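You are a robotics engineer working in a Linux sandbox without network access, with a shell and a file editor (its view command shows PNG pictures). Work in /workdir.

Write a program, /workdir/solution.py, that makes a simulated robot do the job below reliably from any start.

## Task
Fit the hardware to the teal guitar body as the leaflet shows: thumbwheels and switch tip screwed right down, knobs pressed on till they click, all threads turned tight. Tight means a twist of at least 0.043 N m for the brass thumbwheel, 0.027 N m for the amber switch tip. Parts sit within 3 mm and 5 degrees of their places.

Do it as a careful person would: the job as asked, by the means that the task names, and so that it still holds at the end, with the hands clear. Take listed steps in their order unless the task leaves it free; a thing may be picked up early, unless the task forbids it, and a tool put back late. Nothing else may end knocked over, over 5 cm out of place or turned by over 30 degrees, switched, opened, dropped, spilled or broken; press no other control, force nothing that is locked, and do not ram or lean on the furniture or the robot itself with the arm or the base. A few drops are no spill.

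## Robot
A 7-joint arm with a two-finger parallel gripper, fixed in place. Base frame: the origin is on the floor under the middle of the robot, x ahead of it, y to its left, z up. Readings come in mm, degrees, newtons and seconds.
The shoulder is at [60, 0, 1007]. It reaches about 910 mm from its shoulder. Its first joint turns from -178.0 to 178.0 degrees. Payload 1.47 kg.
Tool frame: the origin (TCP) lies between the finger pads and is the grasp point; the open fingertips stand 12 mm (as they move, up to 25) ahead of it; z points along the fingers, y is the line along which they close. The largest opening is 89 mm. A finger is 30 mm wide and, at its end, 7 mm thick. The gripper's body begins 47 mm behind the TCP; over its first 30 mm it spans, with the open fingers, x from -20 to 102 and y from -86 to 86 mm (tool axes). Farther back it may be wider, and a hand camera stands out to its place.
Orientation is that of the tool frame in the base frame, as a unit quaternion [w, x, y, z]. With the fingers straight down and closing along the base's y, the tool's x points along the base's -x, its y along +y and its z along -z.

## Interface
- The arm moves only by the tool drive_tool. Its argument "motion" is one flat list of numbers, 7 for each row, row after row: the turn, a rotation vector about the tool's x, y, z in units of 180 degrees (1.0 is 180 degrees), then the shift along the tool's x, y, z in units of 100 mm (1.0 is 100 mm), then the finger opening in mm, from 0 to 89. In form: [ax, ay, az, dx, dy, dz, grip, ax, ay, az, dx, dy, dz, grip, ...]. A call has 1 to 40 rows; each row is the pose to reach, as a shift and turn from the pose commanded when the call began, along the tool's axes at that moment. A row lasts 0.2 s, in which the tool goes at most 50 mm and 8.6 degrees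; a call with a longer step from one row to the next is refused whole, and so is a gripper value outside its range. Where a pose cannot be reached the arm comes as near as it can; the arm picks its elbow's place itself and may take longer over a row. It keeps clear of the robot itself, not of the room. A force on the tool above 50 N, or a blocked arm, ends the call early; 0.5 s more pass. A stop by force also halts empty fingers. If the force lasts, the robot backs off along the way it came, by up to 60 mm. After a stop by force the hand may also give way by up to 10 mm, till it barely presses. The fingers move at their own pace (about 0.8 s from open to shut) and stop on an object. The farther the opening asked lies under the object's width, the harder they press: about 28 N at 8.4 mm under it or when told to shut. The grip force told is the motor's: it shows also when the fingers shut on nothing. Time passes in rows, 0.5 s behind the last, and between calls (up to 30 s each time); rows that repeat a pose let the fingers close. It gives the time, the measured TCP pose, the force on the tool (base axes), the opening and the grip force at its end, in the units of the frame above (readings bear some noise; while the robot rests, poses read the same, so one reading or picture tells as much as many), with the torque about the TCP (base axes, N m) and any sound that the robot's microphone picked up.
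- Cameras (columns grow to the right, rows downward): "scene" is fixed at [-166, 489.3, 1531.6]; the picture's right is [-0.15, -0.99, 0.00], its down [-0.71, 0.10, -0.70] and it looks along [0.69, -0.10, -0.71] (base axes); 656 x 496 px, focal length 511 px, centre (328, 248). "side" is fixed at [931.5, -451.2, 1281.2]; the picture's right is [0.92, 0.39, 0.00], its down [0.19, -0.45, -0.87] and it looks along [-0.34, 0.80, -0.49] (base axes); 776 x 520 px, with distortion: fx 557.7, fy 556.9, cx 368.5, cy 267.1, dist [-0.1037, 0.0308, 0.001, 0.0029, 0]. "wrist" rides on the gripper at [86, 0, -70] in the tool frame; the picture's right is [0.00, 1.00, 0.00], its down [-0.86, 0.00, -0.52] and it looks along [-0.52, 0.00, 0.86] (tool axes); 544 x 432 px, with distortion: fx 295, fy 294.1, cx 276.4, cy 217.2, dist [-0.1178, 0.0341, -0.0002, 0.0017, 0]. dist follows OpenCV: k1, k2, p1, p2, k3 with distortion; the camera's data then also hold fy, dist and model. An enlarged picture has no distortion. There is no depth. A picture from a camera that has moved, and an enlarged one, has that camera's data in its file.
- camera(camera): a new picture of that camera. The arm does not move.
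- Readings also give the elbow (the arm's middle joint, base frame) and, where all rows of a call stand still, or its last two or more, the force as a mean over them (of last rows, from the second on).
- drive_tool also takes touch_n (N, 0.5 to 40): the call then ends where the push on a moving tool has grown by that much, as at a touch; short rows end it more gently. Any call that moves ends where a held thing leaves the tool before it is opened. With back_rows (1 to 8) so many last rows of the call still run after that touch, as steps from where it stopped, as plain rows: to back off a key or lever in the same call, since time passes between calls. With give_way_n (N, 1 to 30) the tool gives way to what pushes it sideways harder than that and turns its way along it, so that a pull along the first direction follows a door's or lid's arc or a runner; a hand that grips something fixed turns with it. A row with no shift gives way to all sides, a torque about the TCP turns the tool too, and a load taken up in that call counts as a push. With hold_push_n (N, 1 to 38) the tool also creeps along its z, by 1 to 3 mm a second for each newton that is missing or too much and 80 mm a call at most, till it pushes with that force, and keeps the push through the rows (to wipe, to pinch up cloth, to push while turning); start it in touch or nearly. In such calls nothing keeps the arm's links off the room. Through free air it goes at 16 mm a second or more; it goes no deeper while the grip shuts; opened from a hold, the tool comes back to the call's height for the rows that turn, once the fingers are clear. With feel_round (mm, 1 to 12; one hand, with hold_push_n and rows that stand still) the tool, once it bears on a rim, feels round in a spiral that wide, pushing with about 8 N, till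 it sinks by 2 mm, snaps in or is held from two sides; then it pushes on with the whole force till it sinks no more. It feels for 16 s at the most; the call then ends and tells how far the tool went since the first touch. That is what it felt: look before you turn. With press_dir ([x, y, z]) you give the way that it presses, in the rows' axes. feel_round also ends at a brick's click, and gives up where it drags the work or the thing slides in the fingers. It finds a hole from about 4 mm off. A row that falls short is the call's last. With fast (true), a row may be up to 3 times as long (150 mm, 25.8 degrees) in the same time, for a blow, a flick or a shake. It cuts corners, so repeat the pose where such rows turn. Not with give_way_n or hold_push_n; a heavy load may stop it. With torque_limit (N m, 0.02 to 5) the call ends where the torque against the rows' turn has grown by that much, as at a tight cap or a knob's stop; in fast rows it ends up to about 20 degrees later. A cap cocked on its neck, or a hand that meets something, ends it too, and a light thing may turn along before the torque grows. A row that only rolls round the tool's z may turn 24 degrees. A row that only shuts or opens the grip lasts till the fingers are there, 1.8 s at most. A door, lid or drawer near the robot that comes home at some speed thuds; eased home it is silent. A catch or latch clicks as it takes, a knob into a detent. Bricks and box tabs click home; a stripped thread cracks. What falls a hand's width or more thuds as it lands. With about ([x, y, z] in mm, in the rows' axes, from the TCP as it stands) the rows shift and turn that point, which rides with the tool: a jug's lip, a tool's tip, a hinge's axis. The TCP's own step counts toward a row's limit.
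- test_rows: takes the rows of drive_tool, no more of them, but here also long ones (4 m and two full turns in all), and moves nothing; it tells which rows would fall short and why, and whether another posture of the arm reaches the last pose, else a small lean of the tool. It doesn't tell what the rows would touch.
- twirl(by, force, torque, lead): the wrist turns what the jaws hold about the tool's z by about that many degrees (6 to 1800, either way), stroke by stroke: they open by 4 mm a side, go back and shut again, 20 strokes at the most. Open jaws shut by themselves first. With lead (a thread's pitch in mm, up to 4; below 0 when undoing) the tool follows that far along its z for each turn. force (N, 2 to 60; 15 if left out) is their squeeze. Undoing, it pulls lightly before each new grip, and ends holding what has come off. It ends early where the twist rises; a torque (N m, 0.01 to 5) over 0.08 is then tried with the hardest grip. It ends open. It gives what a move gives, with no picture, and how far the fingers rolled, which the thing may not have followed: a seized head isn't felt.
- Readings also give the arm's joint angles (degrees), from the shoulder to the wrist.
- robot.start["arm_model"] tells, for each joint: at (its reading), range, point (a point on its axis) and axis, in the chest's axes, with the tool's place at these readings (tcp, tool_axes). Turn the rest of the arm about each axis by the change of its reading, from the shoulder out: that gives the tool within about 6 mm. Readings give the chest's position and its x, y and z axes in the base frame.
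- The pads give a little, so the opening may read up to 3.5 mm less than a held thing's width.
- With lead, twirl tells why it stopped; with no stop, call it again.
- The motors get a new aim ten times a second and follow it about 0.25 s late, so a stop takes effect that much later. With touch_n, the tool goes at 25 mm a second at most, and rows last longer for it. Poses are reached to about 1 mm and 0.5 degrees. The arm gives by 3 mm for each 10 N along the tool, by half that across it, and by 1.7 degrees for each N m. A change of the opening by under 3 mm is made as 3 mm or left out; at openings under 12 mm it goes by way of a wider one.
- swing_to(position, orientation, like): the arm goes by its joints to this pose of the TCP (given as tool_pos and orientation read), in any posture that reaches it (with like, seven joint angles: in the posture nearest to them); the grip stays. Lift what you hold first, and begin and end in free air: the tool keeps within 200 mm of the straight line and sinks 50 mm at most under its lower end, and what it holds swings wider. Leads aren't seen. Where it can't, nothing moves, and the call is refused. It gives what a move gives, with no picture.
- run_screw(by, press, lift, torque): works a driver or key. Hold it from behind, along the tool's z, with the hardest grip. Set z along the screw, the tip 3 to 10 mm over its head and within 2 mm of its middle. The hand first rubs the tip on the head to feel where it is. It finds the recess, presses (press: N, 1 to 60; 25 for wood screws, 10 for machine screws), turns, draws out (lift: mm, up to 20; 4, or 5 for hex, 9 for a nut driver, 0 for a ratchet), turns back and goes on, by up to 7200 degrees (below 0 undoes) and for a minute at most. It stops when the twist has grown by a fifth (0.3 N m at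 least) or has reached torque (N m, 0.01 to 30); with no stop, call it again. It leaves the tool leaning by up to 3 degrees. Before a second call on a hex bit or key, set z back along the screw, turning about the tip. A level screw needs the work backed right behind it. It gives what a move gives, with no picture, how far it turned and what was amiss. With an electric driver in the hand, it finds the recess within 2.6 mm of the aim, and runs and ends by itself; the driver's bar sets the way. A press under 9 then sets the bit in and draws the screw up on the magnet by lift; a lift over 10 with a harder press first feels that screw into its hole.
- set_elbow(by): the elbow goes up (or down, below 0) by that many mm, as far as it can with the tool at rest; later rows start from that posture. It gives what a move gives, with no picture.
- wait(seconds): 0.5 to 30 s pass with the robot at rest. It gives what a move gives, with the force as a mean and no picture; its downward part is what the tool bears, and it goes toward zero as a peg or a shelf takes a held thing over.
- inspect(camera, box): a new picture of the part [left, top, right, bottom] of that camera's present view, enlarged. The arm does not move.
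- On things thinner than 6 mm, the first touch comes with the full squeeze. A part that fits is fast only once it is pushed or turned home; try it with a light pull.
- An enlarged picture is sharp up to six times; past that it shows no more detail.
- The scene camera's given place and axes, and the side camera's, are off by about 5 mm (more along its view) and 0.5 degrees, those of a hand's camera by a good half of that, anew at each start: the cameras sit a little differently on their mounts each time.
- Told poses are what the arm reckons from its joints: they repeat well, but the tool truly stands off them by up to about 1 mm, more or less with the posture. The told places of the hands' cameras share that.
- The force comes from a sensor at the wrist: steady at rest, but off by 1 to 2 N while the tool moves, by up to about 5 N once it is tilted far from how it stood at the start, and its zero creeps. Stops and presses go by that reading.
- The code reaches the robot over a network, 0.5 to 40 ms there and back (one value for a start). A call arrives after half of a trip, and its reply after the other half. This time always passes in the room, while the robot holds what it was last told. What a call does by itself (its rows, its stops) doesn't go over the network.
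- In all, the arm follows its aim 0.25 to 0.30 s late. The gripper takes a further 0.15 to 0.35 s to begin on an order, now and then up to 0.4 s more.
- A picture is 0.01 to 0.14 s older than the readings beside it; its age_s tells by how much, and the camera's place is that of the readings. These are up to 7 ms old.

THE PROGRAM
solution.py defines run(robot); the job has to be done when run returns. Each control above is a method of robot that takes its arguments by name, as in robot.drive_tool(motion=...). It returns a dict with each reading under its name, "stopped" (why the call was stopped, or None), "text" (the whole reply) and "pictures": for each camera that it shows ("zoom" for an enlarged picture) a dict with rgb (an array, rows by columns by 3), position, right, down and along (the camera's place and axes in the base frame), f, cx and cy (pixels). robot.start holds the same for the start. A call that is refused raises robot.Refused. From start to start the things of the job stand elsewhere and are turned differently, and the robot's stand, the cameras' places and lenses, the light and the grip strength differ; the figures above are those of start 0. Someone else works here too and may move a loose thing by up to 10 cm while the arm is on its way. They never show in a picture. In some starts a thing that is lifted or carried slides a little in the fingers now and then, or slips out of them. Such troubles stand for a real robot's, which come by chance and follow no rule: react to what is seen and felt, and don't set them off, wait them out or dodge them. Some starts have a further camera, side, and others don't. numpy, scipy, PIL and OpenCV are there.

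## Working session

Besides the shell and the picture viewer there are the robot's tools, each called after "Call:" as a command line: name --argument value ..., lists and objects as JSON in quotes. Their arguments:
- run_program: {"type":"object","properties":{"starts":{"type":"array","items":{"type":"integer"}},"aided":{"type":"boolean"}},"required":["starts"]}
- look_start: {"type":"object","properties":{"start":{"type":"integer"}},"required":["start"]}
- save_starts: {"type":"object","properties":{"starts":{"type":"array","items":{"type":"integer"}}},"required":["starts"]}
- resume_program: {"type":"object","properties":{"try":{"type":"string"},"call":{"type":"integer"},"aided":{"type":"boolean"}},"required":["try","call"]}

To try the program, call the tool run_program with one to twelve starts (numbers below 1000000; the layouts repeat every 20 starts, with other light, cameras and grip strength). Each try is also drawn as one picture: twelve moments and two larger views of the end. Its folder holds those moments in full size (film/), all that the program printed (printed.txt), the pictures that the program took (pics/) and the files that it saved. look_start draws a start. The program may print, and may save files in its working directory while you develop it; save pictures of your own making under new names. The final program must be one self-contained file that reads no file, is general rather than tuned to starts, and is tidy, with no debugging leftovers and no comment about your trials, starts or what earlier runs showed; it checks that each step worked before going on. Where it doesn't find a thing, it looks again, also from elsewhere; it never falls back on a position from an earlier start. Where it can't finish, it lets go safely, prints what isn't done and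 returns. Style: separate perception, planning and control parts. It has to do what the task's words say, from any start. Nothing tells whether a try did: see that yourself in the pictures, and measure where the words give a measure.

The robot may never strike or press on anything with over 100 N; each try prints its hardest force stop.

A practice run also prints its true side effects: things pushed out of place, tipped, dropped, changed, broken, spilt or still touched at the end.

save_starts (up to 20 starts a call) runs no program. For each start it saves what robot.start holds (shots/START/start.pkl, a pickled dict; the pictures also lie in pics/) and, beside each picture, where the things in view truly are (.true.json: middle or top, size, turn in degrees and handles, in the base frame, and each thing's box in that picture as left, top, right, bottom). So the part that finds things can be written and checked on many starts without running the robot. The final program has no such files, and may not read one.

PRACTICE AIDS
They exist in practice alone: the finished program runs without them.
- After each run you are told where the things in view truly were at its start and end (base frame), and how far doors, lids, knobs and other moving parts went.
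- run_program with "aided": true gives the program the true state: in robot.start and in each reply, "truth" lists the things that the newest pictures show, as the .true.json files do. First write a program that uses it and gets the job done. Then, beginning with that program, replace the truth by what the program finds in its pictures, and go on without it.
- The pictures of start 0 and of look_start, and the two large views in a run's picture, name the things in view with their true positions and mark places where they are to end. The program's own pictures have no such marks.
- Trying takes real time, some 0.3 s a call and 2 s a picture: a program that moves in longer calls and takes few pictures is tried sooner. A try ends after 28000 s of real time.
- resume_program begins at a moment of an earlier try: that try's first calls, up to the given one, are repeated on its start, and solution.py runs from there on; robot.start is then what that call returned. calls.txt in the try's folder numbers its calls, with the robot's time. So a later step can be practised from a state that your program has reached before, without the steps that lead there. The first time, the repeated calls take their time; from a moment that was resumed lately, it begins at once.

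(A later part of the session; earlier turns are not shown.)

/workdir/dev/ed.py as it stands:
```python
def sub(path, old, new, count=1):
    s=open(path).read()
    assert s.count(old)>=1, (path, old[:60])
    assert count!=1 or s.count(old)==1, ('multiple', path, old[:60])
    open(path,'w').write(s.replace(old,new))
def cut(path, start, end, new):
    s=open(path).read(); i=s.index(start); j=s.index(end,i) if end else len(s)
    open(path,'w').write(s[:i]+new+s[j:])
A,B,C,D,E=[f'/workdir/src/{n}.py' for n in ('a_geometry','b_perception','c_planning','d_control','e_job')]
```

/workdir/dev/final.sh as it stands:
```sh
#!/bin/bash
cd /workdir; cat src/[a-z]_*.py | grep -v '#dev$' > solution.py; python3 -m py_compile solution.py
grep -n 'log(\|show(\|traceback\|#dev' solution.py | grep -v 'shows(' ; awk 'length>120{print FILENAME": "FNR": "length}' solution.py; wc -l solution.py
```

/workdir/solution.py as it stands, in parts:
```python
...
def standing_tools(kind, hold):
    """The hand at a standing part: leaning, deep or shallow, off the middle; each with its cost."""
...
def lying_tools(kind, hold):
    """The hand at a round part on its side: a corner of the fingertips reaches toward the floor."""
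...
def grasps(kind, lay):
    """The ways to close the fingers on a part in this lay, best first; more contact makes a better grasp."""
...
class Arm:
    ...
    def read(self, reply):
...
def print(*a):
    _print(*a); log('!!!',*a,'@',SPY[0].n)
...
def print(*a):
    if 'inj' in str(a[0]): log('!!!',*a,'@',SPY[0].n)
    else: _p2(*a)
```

```bash
cd /workdir && cp -r src src_v5 && dev/final.sh && python3 - <<'E'
import ast,re,collections
s=open('/workdir/solution.py').read(); t=ast.parse(s)
names=collections.Counter()
for n in ast.walk(t):
    if isinstance(n,ast.Name) and isinstance(n.ctx,ast.Load): names[n.id]+=1
    if isinstance(n,ast.Attribute) and isinstance(n.ctx,ast.Load): names[n.attr]+=1
for n in ast.walk(t):
    if isinstance(n,(ast.FunctionDef,ast.ClassDef)) and not names[n.name] and not n.name.startswith('__'): print('unused def',n.name)
    if isinstance(n,(ast.Import,ast.ImportFrom)):
        for a in n.names:
            if not names[a.asname or a.name]: print('unused import',a.name)
    if isinstance(n,ast.Name) and isinstance(n.ctx,ast.Store) and not names[n.id] and n.id!='_': print('unused name',n.id,n.lineno)
    if isinstance(n,ast.Attribute) and isinstance(n.ctx,ast.Store) and not names[n.attr]: print('unused attr',n.attr,n.lineno)
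for f in ast.walk(t):
    if isinstance(f,ast.FunctionDef):
        loads={n.id for n in ast.walk(f) if isinstance(n,ast.Name) and isinstance(n.ctx,ast.Load)}
        for n in ast.walk(f):
            if isinstance(n,ast.Name) and isinstance(n.ctx,ast.Store) and n.id not in loads and n.id!='_': print('unused local',f.name,n.id)
        for a in f.args.args:
            if a.arg not in loads and a.arg!='self': print('unused arg',f.name,a.arg)
print(re.findall(r'open\(|pickle|truth|start ?\d',s))
E
cat src/c_planning.py
```

```text
2546 solution.py
unused def run
unused arg lying_tools kind
[]


# =============================================================================
# Planning
# =============================================================================

def tool_pose(position, yaw, pitch=0.0):
    """Fingers down, the camera's side toward yaw, and the fingers leaning that way by pitch."""
    return shift(*position) @ turn(z=yaw) @ turn(x=180) @ turn(y=pitch)


def aimed_pose(mount, point, distance, yaw, pitch):
    """The tool's pose at which a camera on this mount has the point in the middle of its picture."""
    pose = tool_pose((0, 0, 0), yaw, pitch)
    return shift(*point - apply(pose @ mount, (0, 0, distance))) @ pose


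def camera_side(pose):
    return heading(pose[:3, 1]) + 90


def between(start, end, share):
    """The pose on the straight way from start to end."""
    pose = start @ turn(*share * pose_step(inverse(start) @ end)[3:])
    pose[:3, 3] = start[:3, 3] + share * (end - start)[:3, 3]
    return pose


def straight_rows(start, end, stride=40.0):
    length = np.linalg.norm((end - start)[:3, 3])
    count = int(max(length / stride, turn_between(start, end) / 8)) + 1
    return [between(start, end, (k + 1) / count) for k in range(count)]


def thinned(poses, stride=38.0):
    """Rows along a finely sampled way, after its first pose."""
    rows = [poses[0]]
    for pose, following in zip(poses[1:], poses[2:]):
        if np.linalg.norm((following - rows[-1])[:3, 3]) > stride or turn_between(rows[-1], following) > 8:
            rows.append(pose)
    return rows[1:] + poses[-1:]


class Kinematics:
    """The arm's joints, from the model that the robot tells."""

    def __init__(self, start):
        model = start['arm_model']
        chest = shift(*start['chest position'])
        chest[:3, :3] = np.array(start['chest axes']).T
        self.zero = np.array(model['at'])
        self.low, self.high = np.array(model['range']).T
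        self.points = apply(chest, model['point'])
        self.axes = unit(np.array(model['axis']) @ chest[:3, :3].T)
        self.tool = chest @ shift(*model['tcp'])
        self.tool[:3, :3] = Rotation.from_matrix(
            chest[:3, :3] @ np.array(model['tool_axes']).T).as_matrix()
        self.shoulder = self.points[0]
        self.postures = {}

    def forward(self, joints):
        """The tool's pose, and a point and the direction of each joint's axis."""
        turns = Rotation.from_rotvec(self.axes * (joints - self.zero)[:, None], degrees=True)
        pose, points, axes = np.eye(4), [], []
        for point, axis, matrix in zip(self.points, self.axes, turns.as_matrix()):
            points.append(apply(pose, point))
            axes.append(pose[:3, :3] @ axis)
            link = shift(*(point - matrix @ point))
            link[:3, :3] = matrix
            pose = pose @ link
        return pose @ self.tool, np.array(points), np.array(axes)

    def bearing(self, position):
        return heading(np.asarray(position) - self.shoulder)

    def roll(self, pose):
        """About the last joint's angle: zero where the camera is on the hand's outer side."""
        return wrap(self.bearing(pose[:3, 3]) - camera_side(pose))

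    def drawn_in(self, pose, radius=450.0):
        """The pose, moved toward the robot till it is within the radius."""
        out = (pose[:3, 3] - self.shoulder) * (1, 1, 0)
        return shift(*unit(out) * min(0, radius - np.linalg.norm(out))) @ pose

    def arc(self, start, end, stride=40.0):
        """Rows that lead round the robot, and never roll the wrist toward its stop."""
        polar, leans = [], []
        for pose in (start, end):
            x, y, z = pose[:3, 3]
            radius = np.hypot(x - self.shoulder[0], y - self.shoulder[1])
            polar.append(np.array([radius, self.bearing(pose[:3, 3]), z, self.roll(pose)]))
            leans.append(inverse(tool_pose(pose[:3, 3], camera_side(pose))) @ pose)
        change = polar[1] - polar[0]
        length = np.linalg.norm(change[:3] * (1, np.radians(max(polar[0][0], polar[1][0])), 1))
        angle = abs(change[1] - change[3]) + np.linalg.norm(pose_step(inverse(leans[0]) @ leans[1]))
        count, poses = int(max(length, 5 * angle) / stride) + 1, []
        for share in np.arange(1, count + 1) / count:
            radius, bearing, z, roll = polar[0] + share * change
            position = apply(shift(*self.shoulder[:2], z) @ turn(z=bearing), (radius, 0, 0))
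            poses.append(tool_pose(position, bearing - roll) @ between(*leans, share))
        return poses

    def solve(self, target):
        """Joint angles, elbow up and well inside their ranges, or None."""
        joints = np.array([self.bearing(target[:3, 3]), 20, 0, 80, 0, 70, self.roll(target)])
        low, high = self.low + 8, self.high - 8
        low[3] = 32
        for _ in range(40):
            pose, points, axes = self.forward(joints)
            error = np.r_[(target - pose)[:3, 3] / 300,
                          Rotation.from_matrix(target[:3, :3] @ pose[:3, :3].T).as_rotvec()]
            if np.linalg.norm(error) < 1e-3:
                return joints
            slopes = np.vstack([np.cross(axes, pose[:3, 3] - points).T / 300, axes.T])
            step = np.degrees(slopes.T @ np.linalg.solve(slopes @ slopes.T + 1e-3 * np.eye(6), error))
            joints = np.clip(joints + step * min(1, 20 / abs(step).max()), low, high)
        return None

    def strain(self, pose):
        """A cost that grows as the wrist nears its stops or straightens; infinite out of reach."""
        key = tuple(np.round(np.r_[pose[:3, 3] / 12, pose[:3, 1:3].ravel() * 12]))
        if key not in self.postures:
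            self.postures[key] = self.solve(pose) if abs(self.roll(pose)) < 140 else None
        joints = self.postures[key]
        if joints is None or abs(joints[4]) > 90 or abs(joints[6]) > 152:
            return np.inf
        return 0.4 * (joints[6] / 140) ** 2 + 0.4 * (joints[4] / 75) ** 2 + np.clip((22 - joints[5]) / 12, 0, 3)

    def elbow_sag(self, joints):
        """How far the elbow stands beside the upright plane through the shoulder and the wrist."""
        _, (_, shoulder, _, elbow, _, wrist, _), _ = self.forward(joints)
        return abs((elbow - shoulder) @ unit(np.cross(wrist - shoulder, (0, 0, 1))))


@dataclass
class Grasp:
    tool: np.ndarray    # the tool's pose in the part's frame
    width: float
    cost: float = 0.0


def pad_contact(tool, width, face):
    """The points of a face that the pad covers."""
    x, _, z = apply(inverse(tool), face).T
    end = fingertip_reach(width) - 1.1
    return face[(abs(x) < 14) & (z < end) & (z > end - 28)]


def leaning_hand(pitch, width):
    """The hand closing along x at this pitch, and the corners of its fingertips."""
    tool = tool_pose((0, 0, 0), 90, pitch)
    return tool, apply(tool, box_corners((-15, 15), (0,), (fingertip_reach(width),)))


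def standing_tools(kind, hold):
    """The hand at a standing part: leaning, deep or shallow, off the middle; each with its cost."""
    strip = box_corners((0,), np.arange(-60, 61, 2), hold.levels)
    floors = np.arange(-3, hold.heights[1] - 1, 0.5 if hold.heights[1] < 8 else 1.5)
    slides = np.arange(-12, 13, 3) if kind.round else np.arange(-2, 3) * hold.length / 8
    for pitch, floor in itertools.product((0, 15, -15, 30, -30, 42, -42, 55, -55), floors):
        tool, corners = leaning_hand(pitch, hold.width)
        tool = raised(tool, floor - corners[:, 2].min())
        covered = pad_contact(tool, hold.width, strip)
        for slide in slides if len(covered) else ():
            yield shift(y=slide - covered[:, 1].mean()) @ tool, abs(slide) / 25 + abs(pitch) / 60


def lying_tools(kind, hold):
    """The hand at a round part on its side: a corner of the fingertips reaches toward the floor."""
    radius = hold.width / 2
    gaps = [gap for gap in (0.6, 1.5, 3, 5.5) if gap < radius - 3]
    for side, pitch, gap, height in itertools.product(
            (1, -1), (30, 36, 42, 48, 55, 62, 70, 90), gaps, np.arange(2, 15, 1.5)):
        tool, corners = leaning_hand(side * pitch, hold.width)
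        _, y, z = corners.mean(0) if pitch == 90 else corners[(side * corners[:, 1]).argmax()]
        cost = abs(height - np.mean(hold.heights)) / 25 + (gap > 3)
        yield shift(0, side * (radius - gap) - y, height - z) @ tool, cost


def endwise_grasps(kind):
    """Grasps on the two ends of a round part on its side."""
    radius, _, length = kind.shape.high
    for depth, slide in itertools.product((radius - 1, 2.5), (0, -5, 5, -10, 10)):
        tool = shift(slide, depth - fingertip_reach(length), length / 2) @ turn(x=-90)
        yield Grasp(tool, length, 2.5 + abs(slide) / 25 + 1 / depth)


@lru_cache(maxsize=None)
def grasps(kind, lay):
    """The ways to close the fingers on a part in this lay, best first; more contact makes a better grasp."""
    lying, holds, lays = kind.round and lay in ENDS, kind.holds, [lay]
    if lay in SIDES:
        holds, lays = [Hold(kind.shape.high[2], holds[0].length, (0, holds[0].width))], SIDES
    if lay in ENDS:
        lays = [UPRIGHT] + [UPSIDE_DOWN] * bool(kind.chamfer)
    found = list(endwise_grasps(kind)) if lying and kind.rolls else []
    for hold, floor in itertools.product(holds, lays):
        frame = inverse(kind.lays[floor]) @ turn(z=90 * hold.lengthwise) @ shift(x=hold.offset)
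        face = box_corners((0,), np.arange(1 - hold.length / 2, hold.length / 2), hold.levels)
        for tool, cost in (lying_tools if lying else standing_tools)(kind, hold):
            contact = pad_contact(tool, hold.width, face)
            length, height = np.ptp(contact, axis=0)[1:] + 0.5 if len(contact) else (0, 0)
            if height > 0.4 and (kind.round or length > 5):
                cost += hold.cost + 4 / min(height, 12) + (0 if kind.round else 6 / length)
                found.append(Grasp(frame @ tool, hold.width, cost))
    return sorted(found, key=lambda grasp: grasp.cost)


def points_down(tool):
    """Whether the fingers point down, and close about level, well enough to work at the table."""
    return abs(tool[2, 1]) <= 0.6 and tool[2, 2] < -0.05


def way_up(tool):
    """The steepest direction in which the hand can move with its pads in their planes."""
    return unit(np.array([0, 0, 1]) - tool[:3, 1] * tool[2, 1])


def levelled(thing):
    """The part's pose if it did not lean sideways."""
    across, along = unit(thing.pose[:3, 0] * (1, 1, 0)), thing.pose[:3, 1]
    up = unit(np.cross(across, along))
    pose = shift(*thing.middle)
    pose[:3, :3] = np.c_[across, np.cross(up, across), up]
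    return pose @ shift(*-thing.kind.shape.middle)


@dataclass
class Stance:
    """The hand round a part."""
    part: np.ndarray
    tool: np.ndarray
    opening: float
    clearance: float    # of the fingertips, over what lies under them
    cost: float


@dataclass
class Transfer:
    grasp: Grasp
    take: Stance
    put: Stance
    staged: bool = False    # the part is only laid down, to be taken again another way

    @property
    def cost(self):
        return self.grasp.cost + self.take.cost + self.put.cost


def staged(transfer):
    return transfer and replace(transfer, staged=True)


class Planner:
    """Finds poses of the hand that are in reach and clear of the relief."""
    COST_LIMIT = 12.0
    SLACK = 1.5     # a part may be let go this far over where it comes to rest
    STAGES = (-135, 95), (-60, 105), (110, -90), (120, 90)     # free spots on the guitar's top,
    RIM_STAGES = (-162, 0), (-156, 55), (-156, -55)            # and some that a level hand can get at

    def __init__(self, kinematics, relief):
        self.kinematics, self.relief = kinematics, relief

    def stance(self, part, grasp):
        """The hand at the part with as much room as there is; reach is not checked."""
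        tool = part @ grasp.tool
        slope = abs(tool[2, 1])
        if not points_down(tool):
            return None
        closed = self.relief.clearance(apply(tool, hand_points(round(grasp.width))), 1)
        if closed < 0.2:
            return None
        way = [shift(*way_up(tool) * height) @ tool for height in ((0, 12, 24) if slope > 0.1 else (0,))]
        stances = []
        for spare, margin, cost in ((12, 3, 0.0), (8, 2, 0.3), (5, 1, 0.8)):
            opening = min(89, round(grasp.width + spare))
            room = min(closed, *(self.relief.clearance(apply(pose, hand_points(opening)), margin)
                                 for pose in way))
            if room >= 0.2:
                cost += 3 * max(0, -0.2 - tool[2, 0])     # the camera would see things edge-on
                cost += 7 * (tool[2, 2] > -0.4)    # a nearly level hand is the last resort
                cost += 3 * slope + 0.5 * max(0, 1.5 - room) + 0.08 * max(0, 4.5 - room)
                stances.append(Stance(part, tool, opening, room, cost))
        return min(stances, key=lambda stance: stance.cost, default=None)

    def best_stance(self, parts, grasp, limit=np.inf):
        """The cheapest stance under the limit, for a part in any of these poses."""
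        best = None
        for part in sorted(parts, key=lambda part: abs(self.kinematics.roll(part @ grasp.tool))):
            stance = self.stance(part, grasp)
            if stance and stance.cost < limit:
                stance.cost += self.kinematics.strain(raised(stance.tool, 60))
                if stance.cost < limit:
                    best, limit = stance, stance.cost
        return best

    def goals(self, kind, pose):
        return [raised(pose, self.SLACK) @ spin for spin in kind.spins]

    def putting(self, held, goal, near=None):
        """The stance for a part as it sits in the hand, turned as it is at near if that can be."""
        grasp = Grasp(inverse(held.pose), held.width)
        goals = self.goals(held.kind, goal)
        choices = [goals] if near is None else [[min(goals, key=lambda pose: turn_between(pose, near))], goals]
        stances = (self.best_stance([raised(pose, extra) for pose in poses], grasp)
                   for poses in choices for extra in (0, 1.5, 3))
        return next(filter(None, stances), None)

    def transfer(self, kind, start, goals, limit=COST_LIMIT):
        """The best way to take a part at the start and to put it at one of the goals, or None."""
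        starts = [start @ spin for spin in kind.spins]
        best = None
        for grasp in grasps(kind, kind.lay(start)):
            if grasp.cost >= limit:
                break
            fitting = [goal for goal in goals if points_down(goal @ grasp.tool)]
            take = fitting and self.best_stance(starts, grasp, limit - grasp.cost)
            put = take and self.best_stance(fitting, grasp, limit - grasp.cost - take.cost)
            if put:
                best = Transfer(grasp, take, put)
                limit = best.cost - 0.1
        return best

    def is_free(self, points, margin):
        """Whether the points lie over a level patch with nothing on it."""
        return np.ptp(self.relief.under(points, margin)) == 0

    def stages(self, kind, start, guitar):
        """Poses on the guitar's top in which a part could be laid down on its way."""
        for spot in self.STAGES:
            place = guitar @ shift(*spot)
            poses = [place, place @ turn(z=90)]
            if kind.is_lying(start):
                yaw = self.kinematics.bearing(place[:3, 3]) - 90
                poses = [shift(*place[:3, 3]) @ turn(z=yaw + off) @ shift(z=kind.shape.high[0]) @ turn(x=90)
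                         for off in (-62, 62, -40, 40, 0)]
            for pose in poses:
                if self.is_free(apply(pose, kind.shape.shell), 6):
                    yield pose

    def turning_over(self, thing, guitar):
        """The next transfer for a wheel that is not right side up, or a knob that is upside down; or None.

        A wheel is let go leaning so that it falls the right way. What is upside down is first laid on its side,
        and before that put where there is room, if need be.
        """
        kind = thing.kind

        def goals(spots, lean, height):
            places = [guitar @ shift(*spot, height) for spot in spots]
            return [place @ turn(z=yaw) @ turn(x=lean) @ shift(*-kind.shape.middle) @ turn(z=spin)
                    for place in places if self.is_free(apply(place, circle_points(15, 0)), 12)
                    for yaw in range(0, 360, 20) for spin in (0, 180)]

        choices = [] if kind.rolls else [goals(self.STAGES, 45, 11), goals(self.STAGES, 45, 17)]
        choices += [goals(self.STAGES + self.RIM_STAGES * (not kind.rolls), 96, 11.5),
                    goals(self.STAGES, 180, kind.shape.middle[2] + self.SLACK)]
        return next(filter(None, (self.transfer(kind, thing.pose, choice) for choice in choices)), None)

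    def laying(self, kind, start, lay, guitar, limit=COST_LIMIT):
        """The transfer of a block into this lay on the guitar's top; onto its end only if it can go on from there."""
        poses = [guitar @ shift(*spot) @ turn(z=yaw) @ kind.lays[lay]
                 for spot in self.STAGES for yaw in range(-90, 91, 30)]
        goals = [goal for pose in poses if self.is_free(apply(pose, kind.shape.shell), 6)
                 and (lay not in ENDS or self.laying(kind, pose, UPRIGHT, guitar, 5))
                 for goal in self.goals(kind, pose)]
        return self.transfer(kind, start, goals, limit)

    def righting(self, thing, guitar):
        """The next transfer for a block that is not right side up, or None.

        It is stood on end, and then laid down the right way. First it is laid where there is room, if need be.
        """
        kind, lay = thing.kind, thing.kind.lay(thing.pose)
        if lay in ENDS:
            return self.laying(kind, thing.pose, UPRIGHT, guitar)
        limit = 5 if thing.middle[2] < guitar[2, 3] else self.COST_LIMIT
        return self.laying(kind, thing.pose, ENDS[0], guitar, limit) or self.laying(kind, thing.pose, lay, guitar)

    def route(self, thing, seat, guitar):
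        """The transfer to the seat or, if that is awkward, to a stage on the way; None if there is neither."""
        kind = thing.kind
        if kind.round and tilt(thing.pose) > (135 if kind.rolls else 45):
            return staged(self.turning_over(thing, guitar))
        if kind.tumbles and kind.lay(thing.pose) != UPRIGHT:
            return staged(self.righting(thing, guitar))
        seats = self.goals(kind, seat)
        direct = self.transfer(kind, thing.pose, seats)
        limit = direct.cost - 1 if direct else np.inf
        if limit < 2.5:
            return direct
        onward = ((self.transfer(kind, stage, seats), stage) for stage in self.stages(kind, thing.pose, guitar))
        stages = itertools.islice((pair for pair in onward if pair[0]), 5)
        for second, stage in sorted(stages, key=lambda pair: pair[0].cost):
            for start in (thing.pose, levelled(thing)):
                first = self.transfer(kind, start, self.goals(kind, stage))
                if first and first.cost + second.cost < limit:
                    return staged(first)
        return direct

    def shove(self, guitar, point):
        """The shut hand 6 mm off the guitar's flank near the point, and the way to the flank; or None."""
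        rim, along = resample(apply(guitar, OUTLINE), 10)
        distances = np.linalg.norm((rim - point)[:, :2], axis=1)
        for k, side in itertools.product(np.argsort(distances), (0, 180)):
            inward = np.cross(along[k], (0, 0, 1))
            tool = tool_pose(rim[k] - 21 * inward + (0, 0, fingertip_reach(0) - 11), heading(inward) + side)
            if distances[k] < 60 and self.relief.clearance(apply(tool, hand_points(0)), 3) > 2 and (
                    self.kinematics.strain(tool) < 2):
                return tool, inward
        return None

    def viewpoint(self, mount, point, distance, yaw=None, slant=0):
        """A pose of the tool from which its camera has the point in the middle, or None.

        The camera's side is toward yaw if that can be. Each slant gives another direction of view.
        """
        bearing = self.kinematics.bearing(point)
        yaws = [bearing + turned for turned in np.roll((0, 35, -35), -slant)]
        pitches = np.roll((31, 20, 40, 10, 50, 0), -slant)
        choices = [] if yaw is None or abs(wrap(yaw - bearing)) > 70 else [(yaw, 24), (yaw, 31)]
        for limit in (1.0, 4.0):
            for yaw, pitch in choices + list(itertools.product(yaws, pitches)):
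                pose = aimed_pose(mount, point, distance, yaw, pitch)
                lift = max(0, 15 - self.relief.clearance(apply(pose, hand_points(89)), 8))
                if lift < 60 and self.kinematics.strain(raised(pose, lift)) < limit:
                    return raised(pose, lift)
        return None

    def leg(self, start, end, points):
        """Rows round the robot that rise as far as these points of the tool's frame need to clear things."""
        poses = [start] + self.kinematics.arc(start, end, 10)
        levels = np.array([pose[2, 3] for pose in poses])
        needed = levels + [10 - self.relief.clearance(apply(pose, points), 6) for pose in poses]
        apart = 10 * abs(np.arange(len(poses))[:, None] - np.arange(len(poses)))
        ramps = (needed - np.maximum(0, apart - 20)).max(1)
        heights = np.minimum(np.maximum.accumulate(ramps), np.maximum.accumulate(ramps[::-1])[::-1])
        poses = [raised(pose, max(0, rise)) for pose, rise in zip(poses, heights - levels)]
        return straight_rows(start, poses[0], 25) + thinned(poses) + straight_rows(poses[-1], end, 25)

    def way(self, start, end, points):
        """Rows from start to end. What is tall or far out is passed on the robot's side."""
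        def trouble(rows):
            climb = max(row[2, 3] for row in rows) - max(start[2, 3], end[2, 3])
            return max(0, climb - 100) + 20 * sum(self.kinematics.strain(row) == np.inf for row in rows[1:-1])

        direct = self.leg(start, end, points)
        if not trouble(direct):
            return direct
        stops = [start, *map(self.kinematics.drawn_in, (start, end)), end]
        for k in (1, 2):
            stops[k] = raised(stops[k], max(0, 10 - self.relief.clearance(apply(stops[k], points), 6)))
        return min(direct, [row for a, b in zip(stops, stops[1:]) for row in self.leg(a, b, points)],
                   key=trouble)
```

```bash
cd /workdir && python3 - <<'E'
import sys; sys.path.insert(0,'dev')
from ed import *
sub(C,"def lying_tools(kind, hold):","def lying_tools(hold):")
sub(C,"for tool, cost in (lying_tools if lying else standing_tools)(kind, hold):","for tool, cost in lying_tools(hold) if lying else standing_tools(kind, hold):")
E
dev/final.sh && python3 -c "
import solution as s
print(len(s.grasps(s.KNOB,4)),len(s.grasps(s.KNOB,0)),len(s.grasps(s.WHEEL,4)))"; cp solution.py dev/final_v5.py
```

```text
2546 solution.py
586 601 892
```

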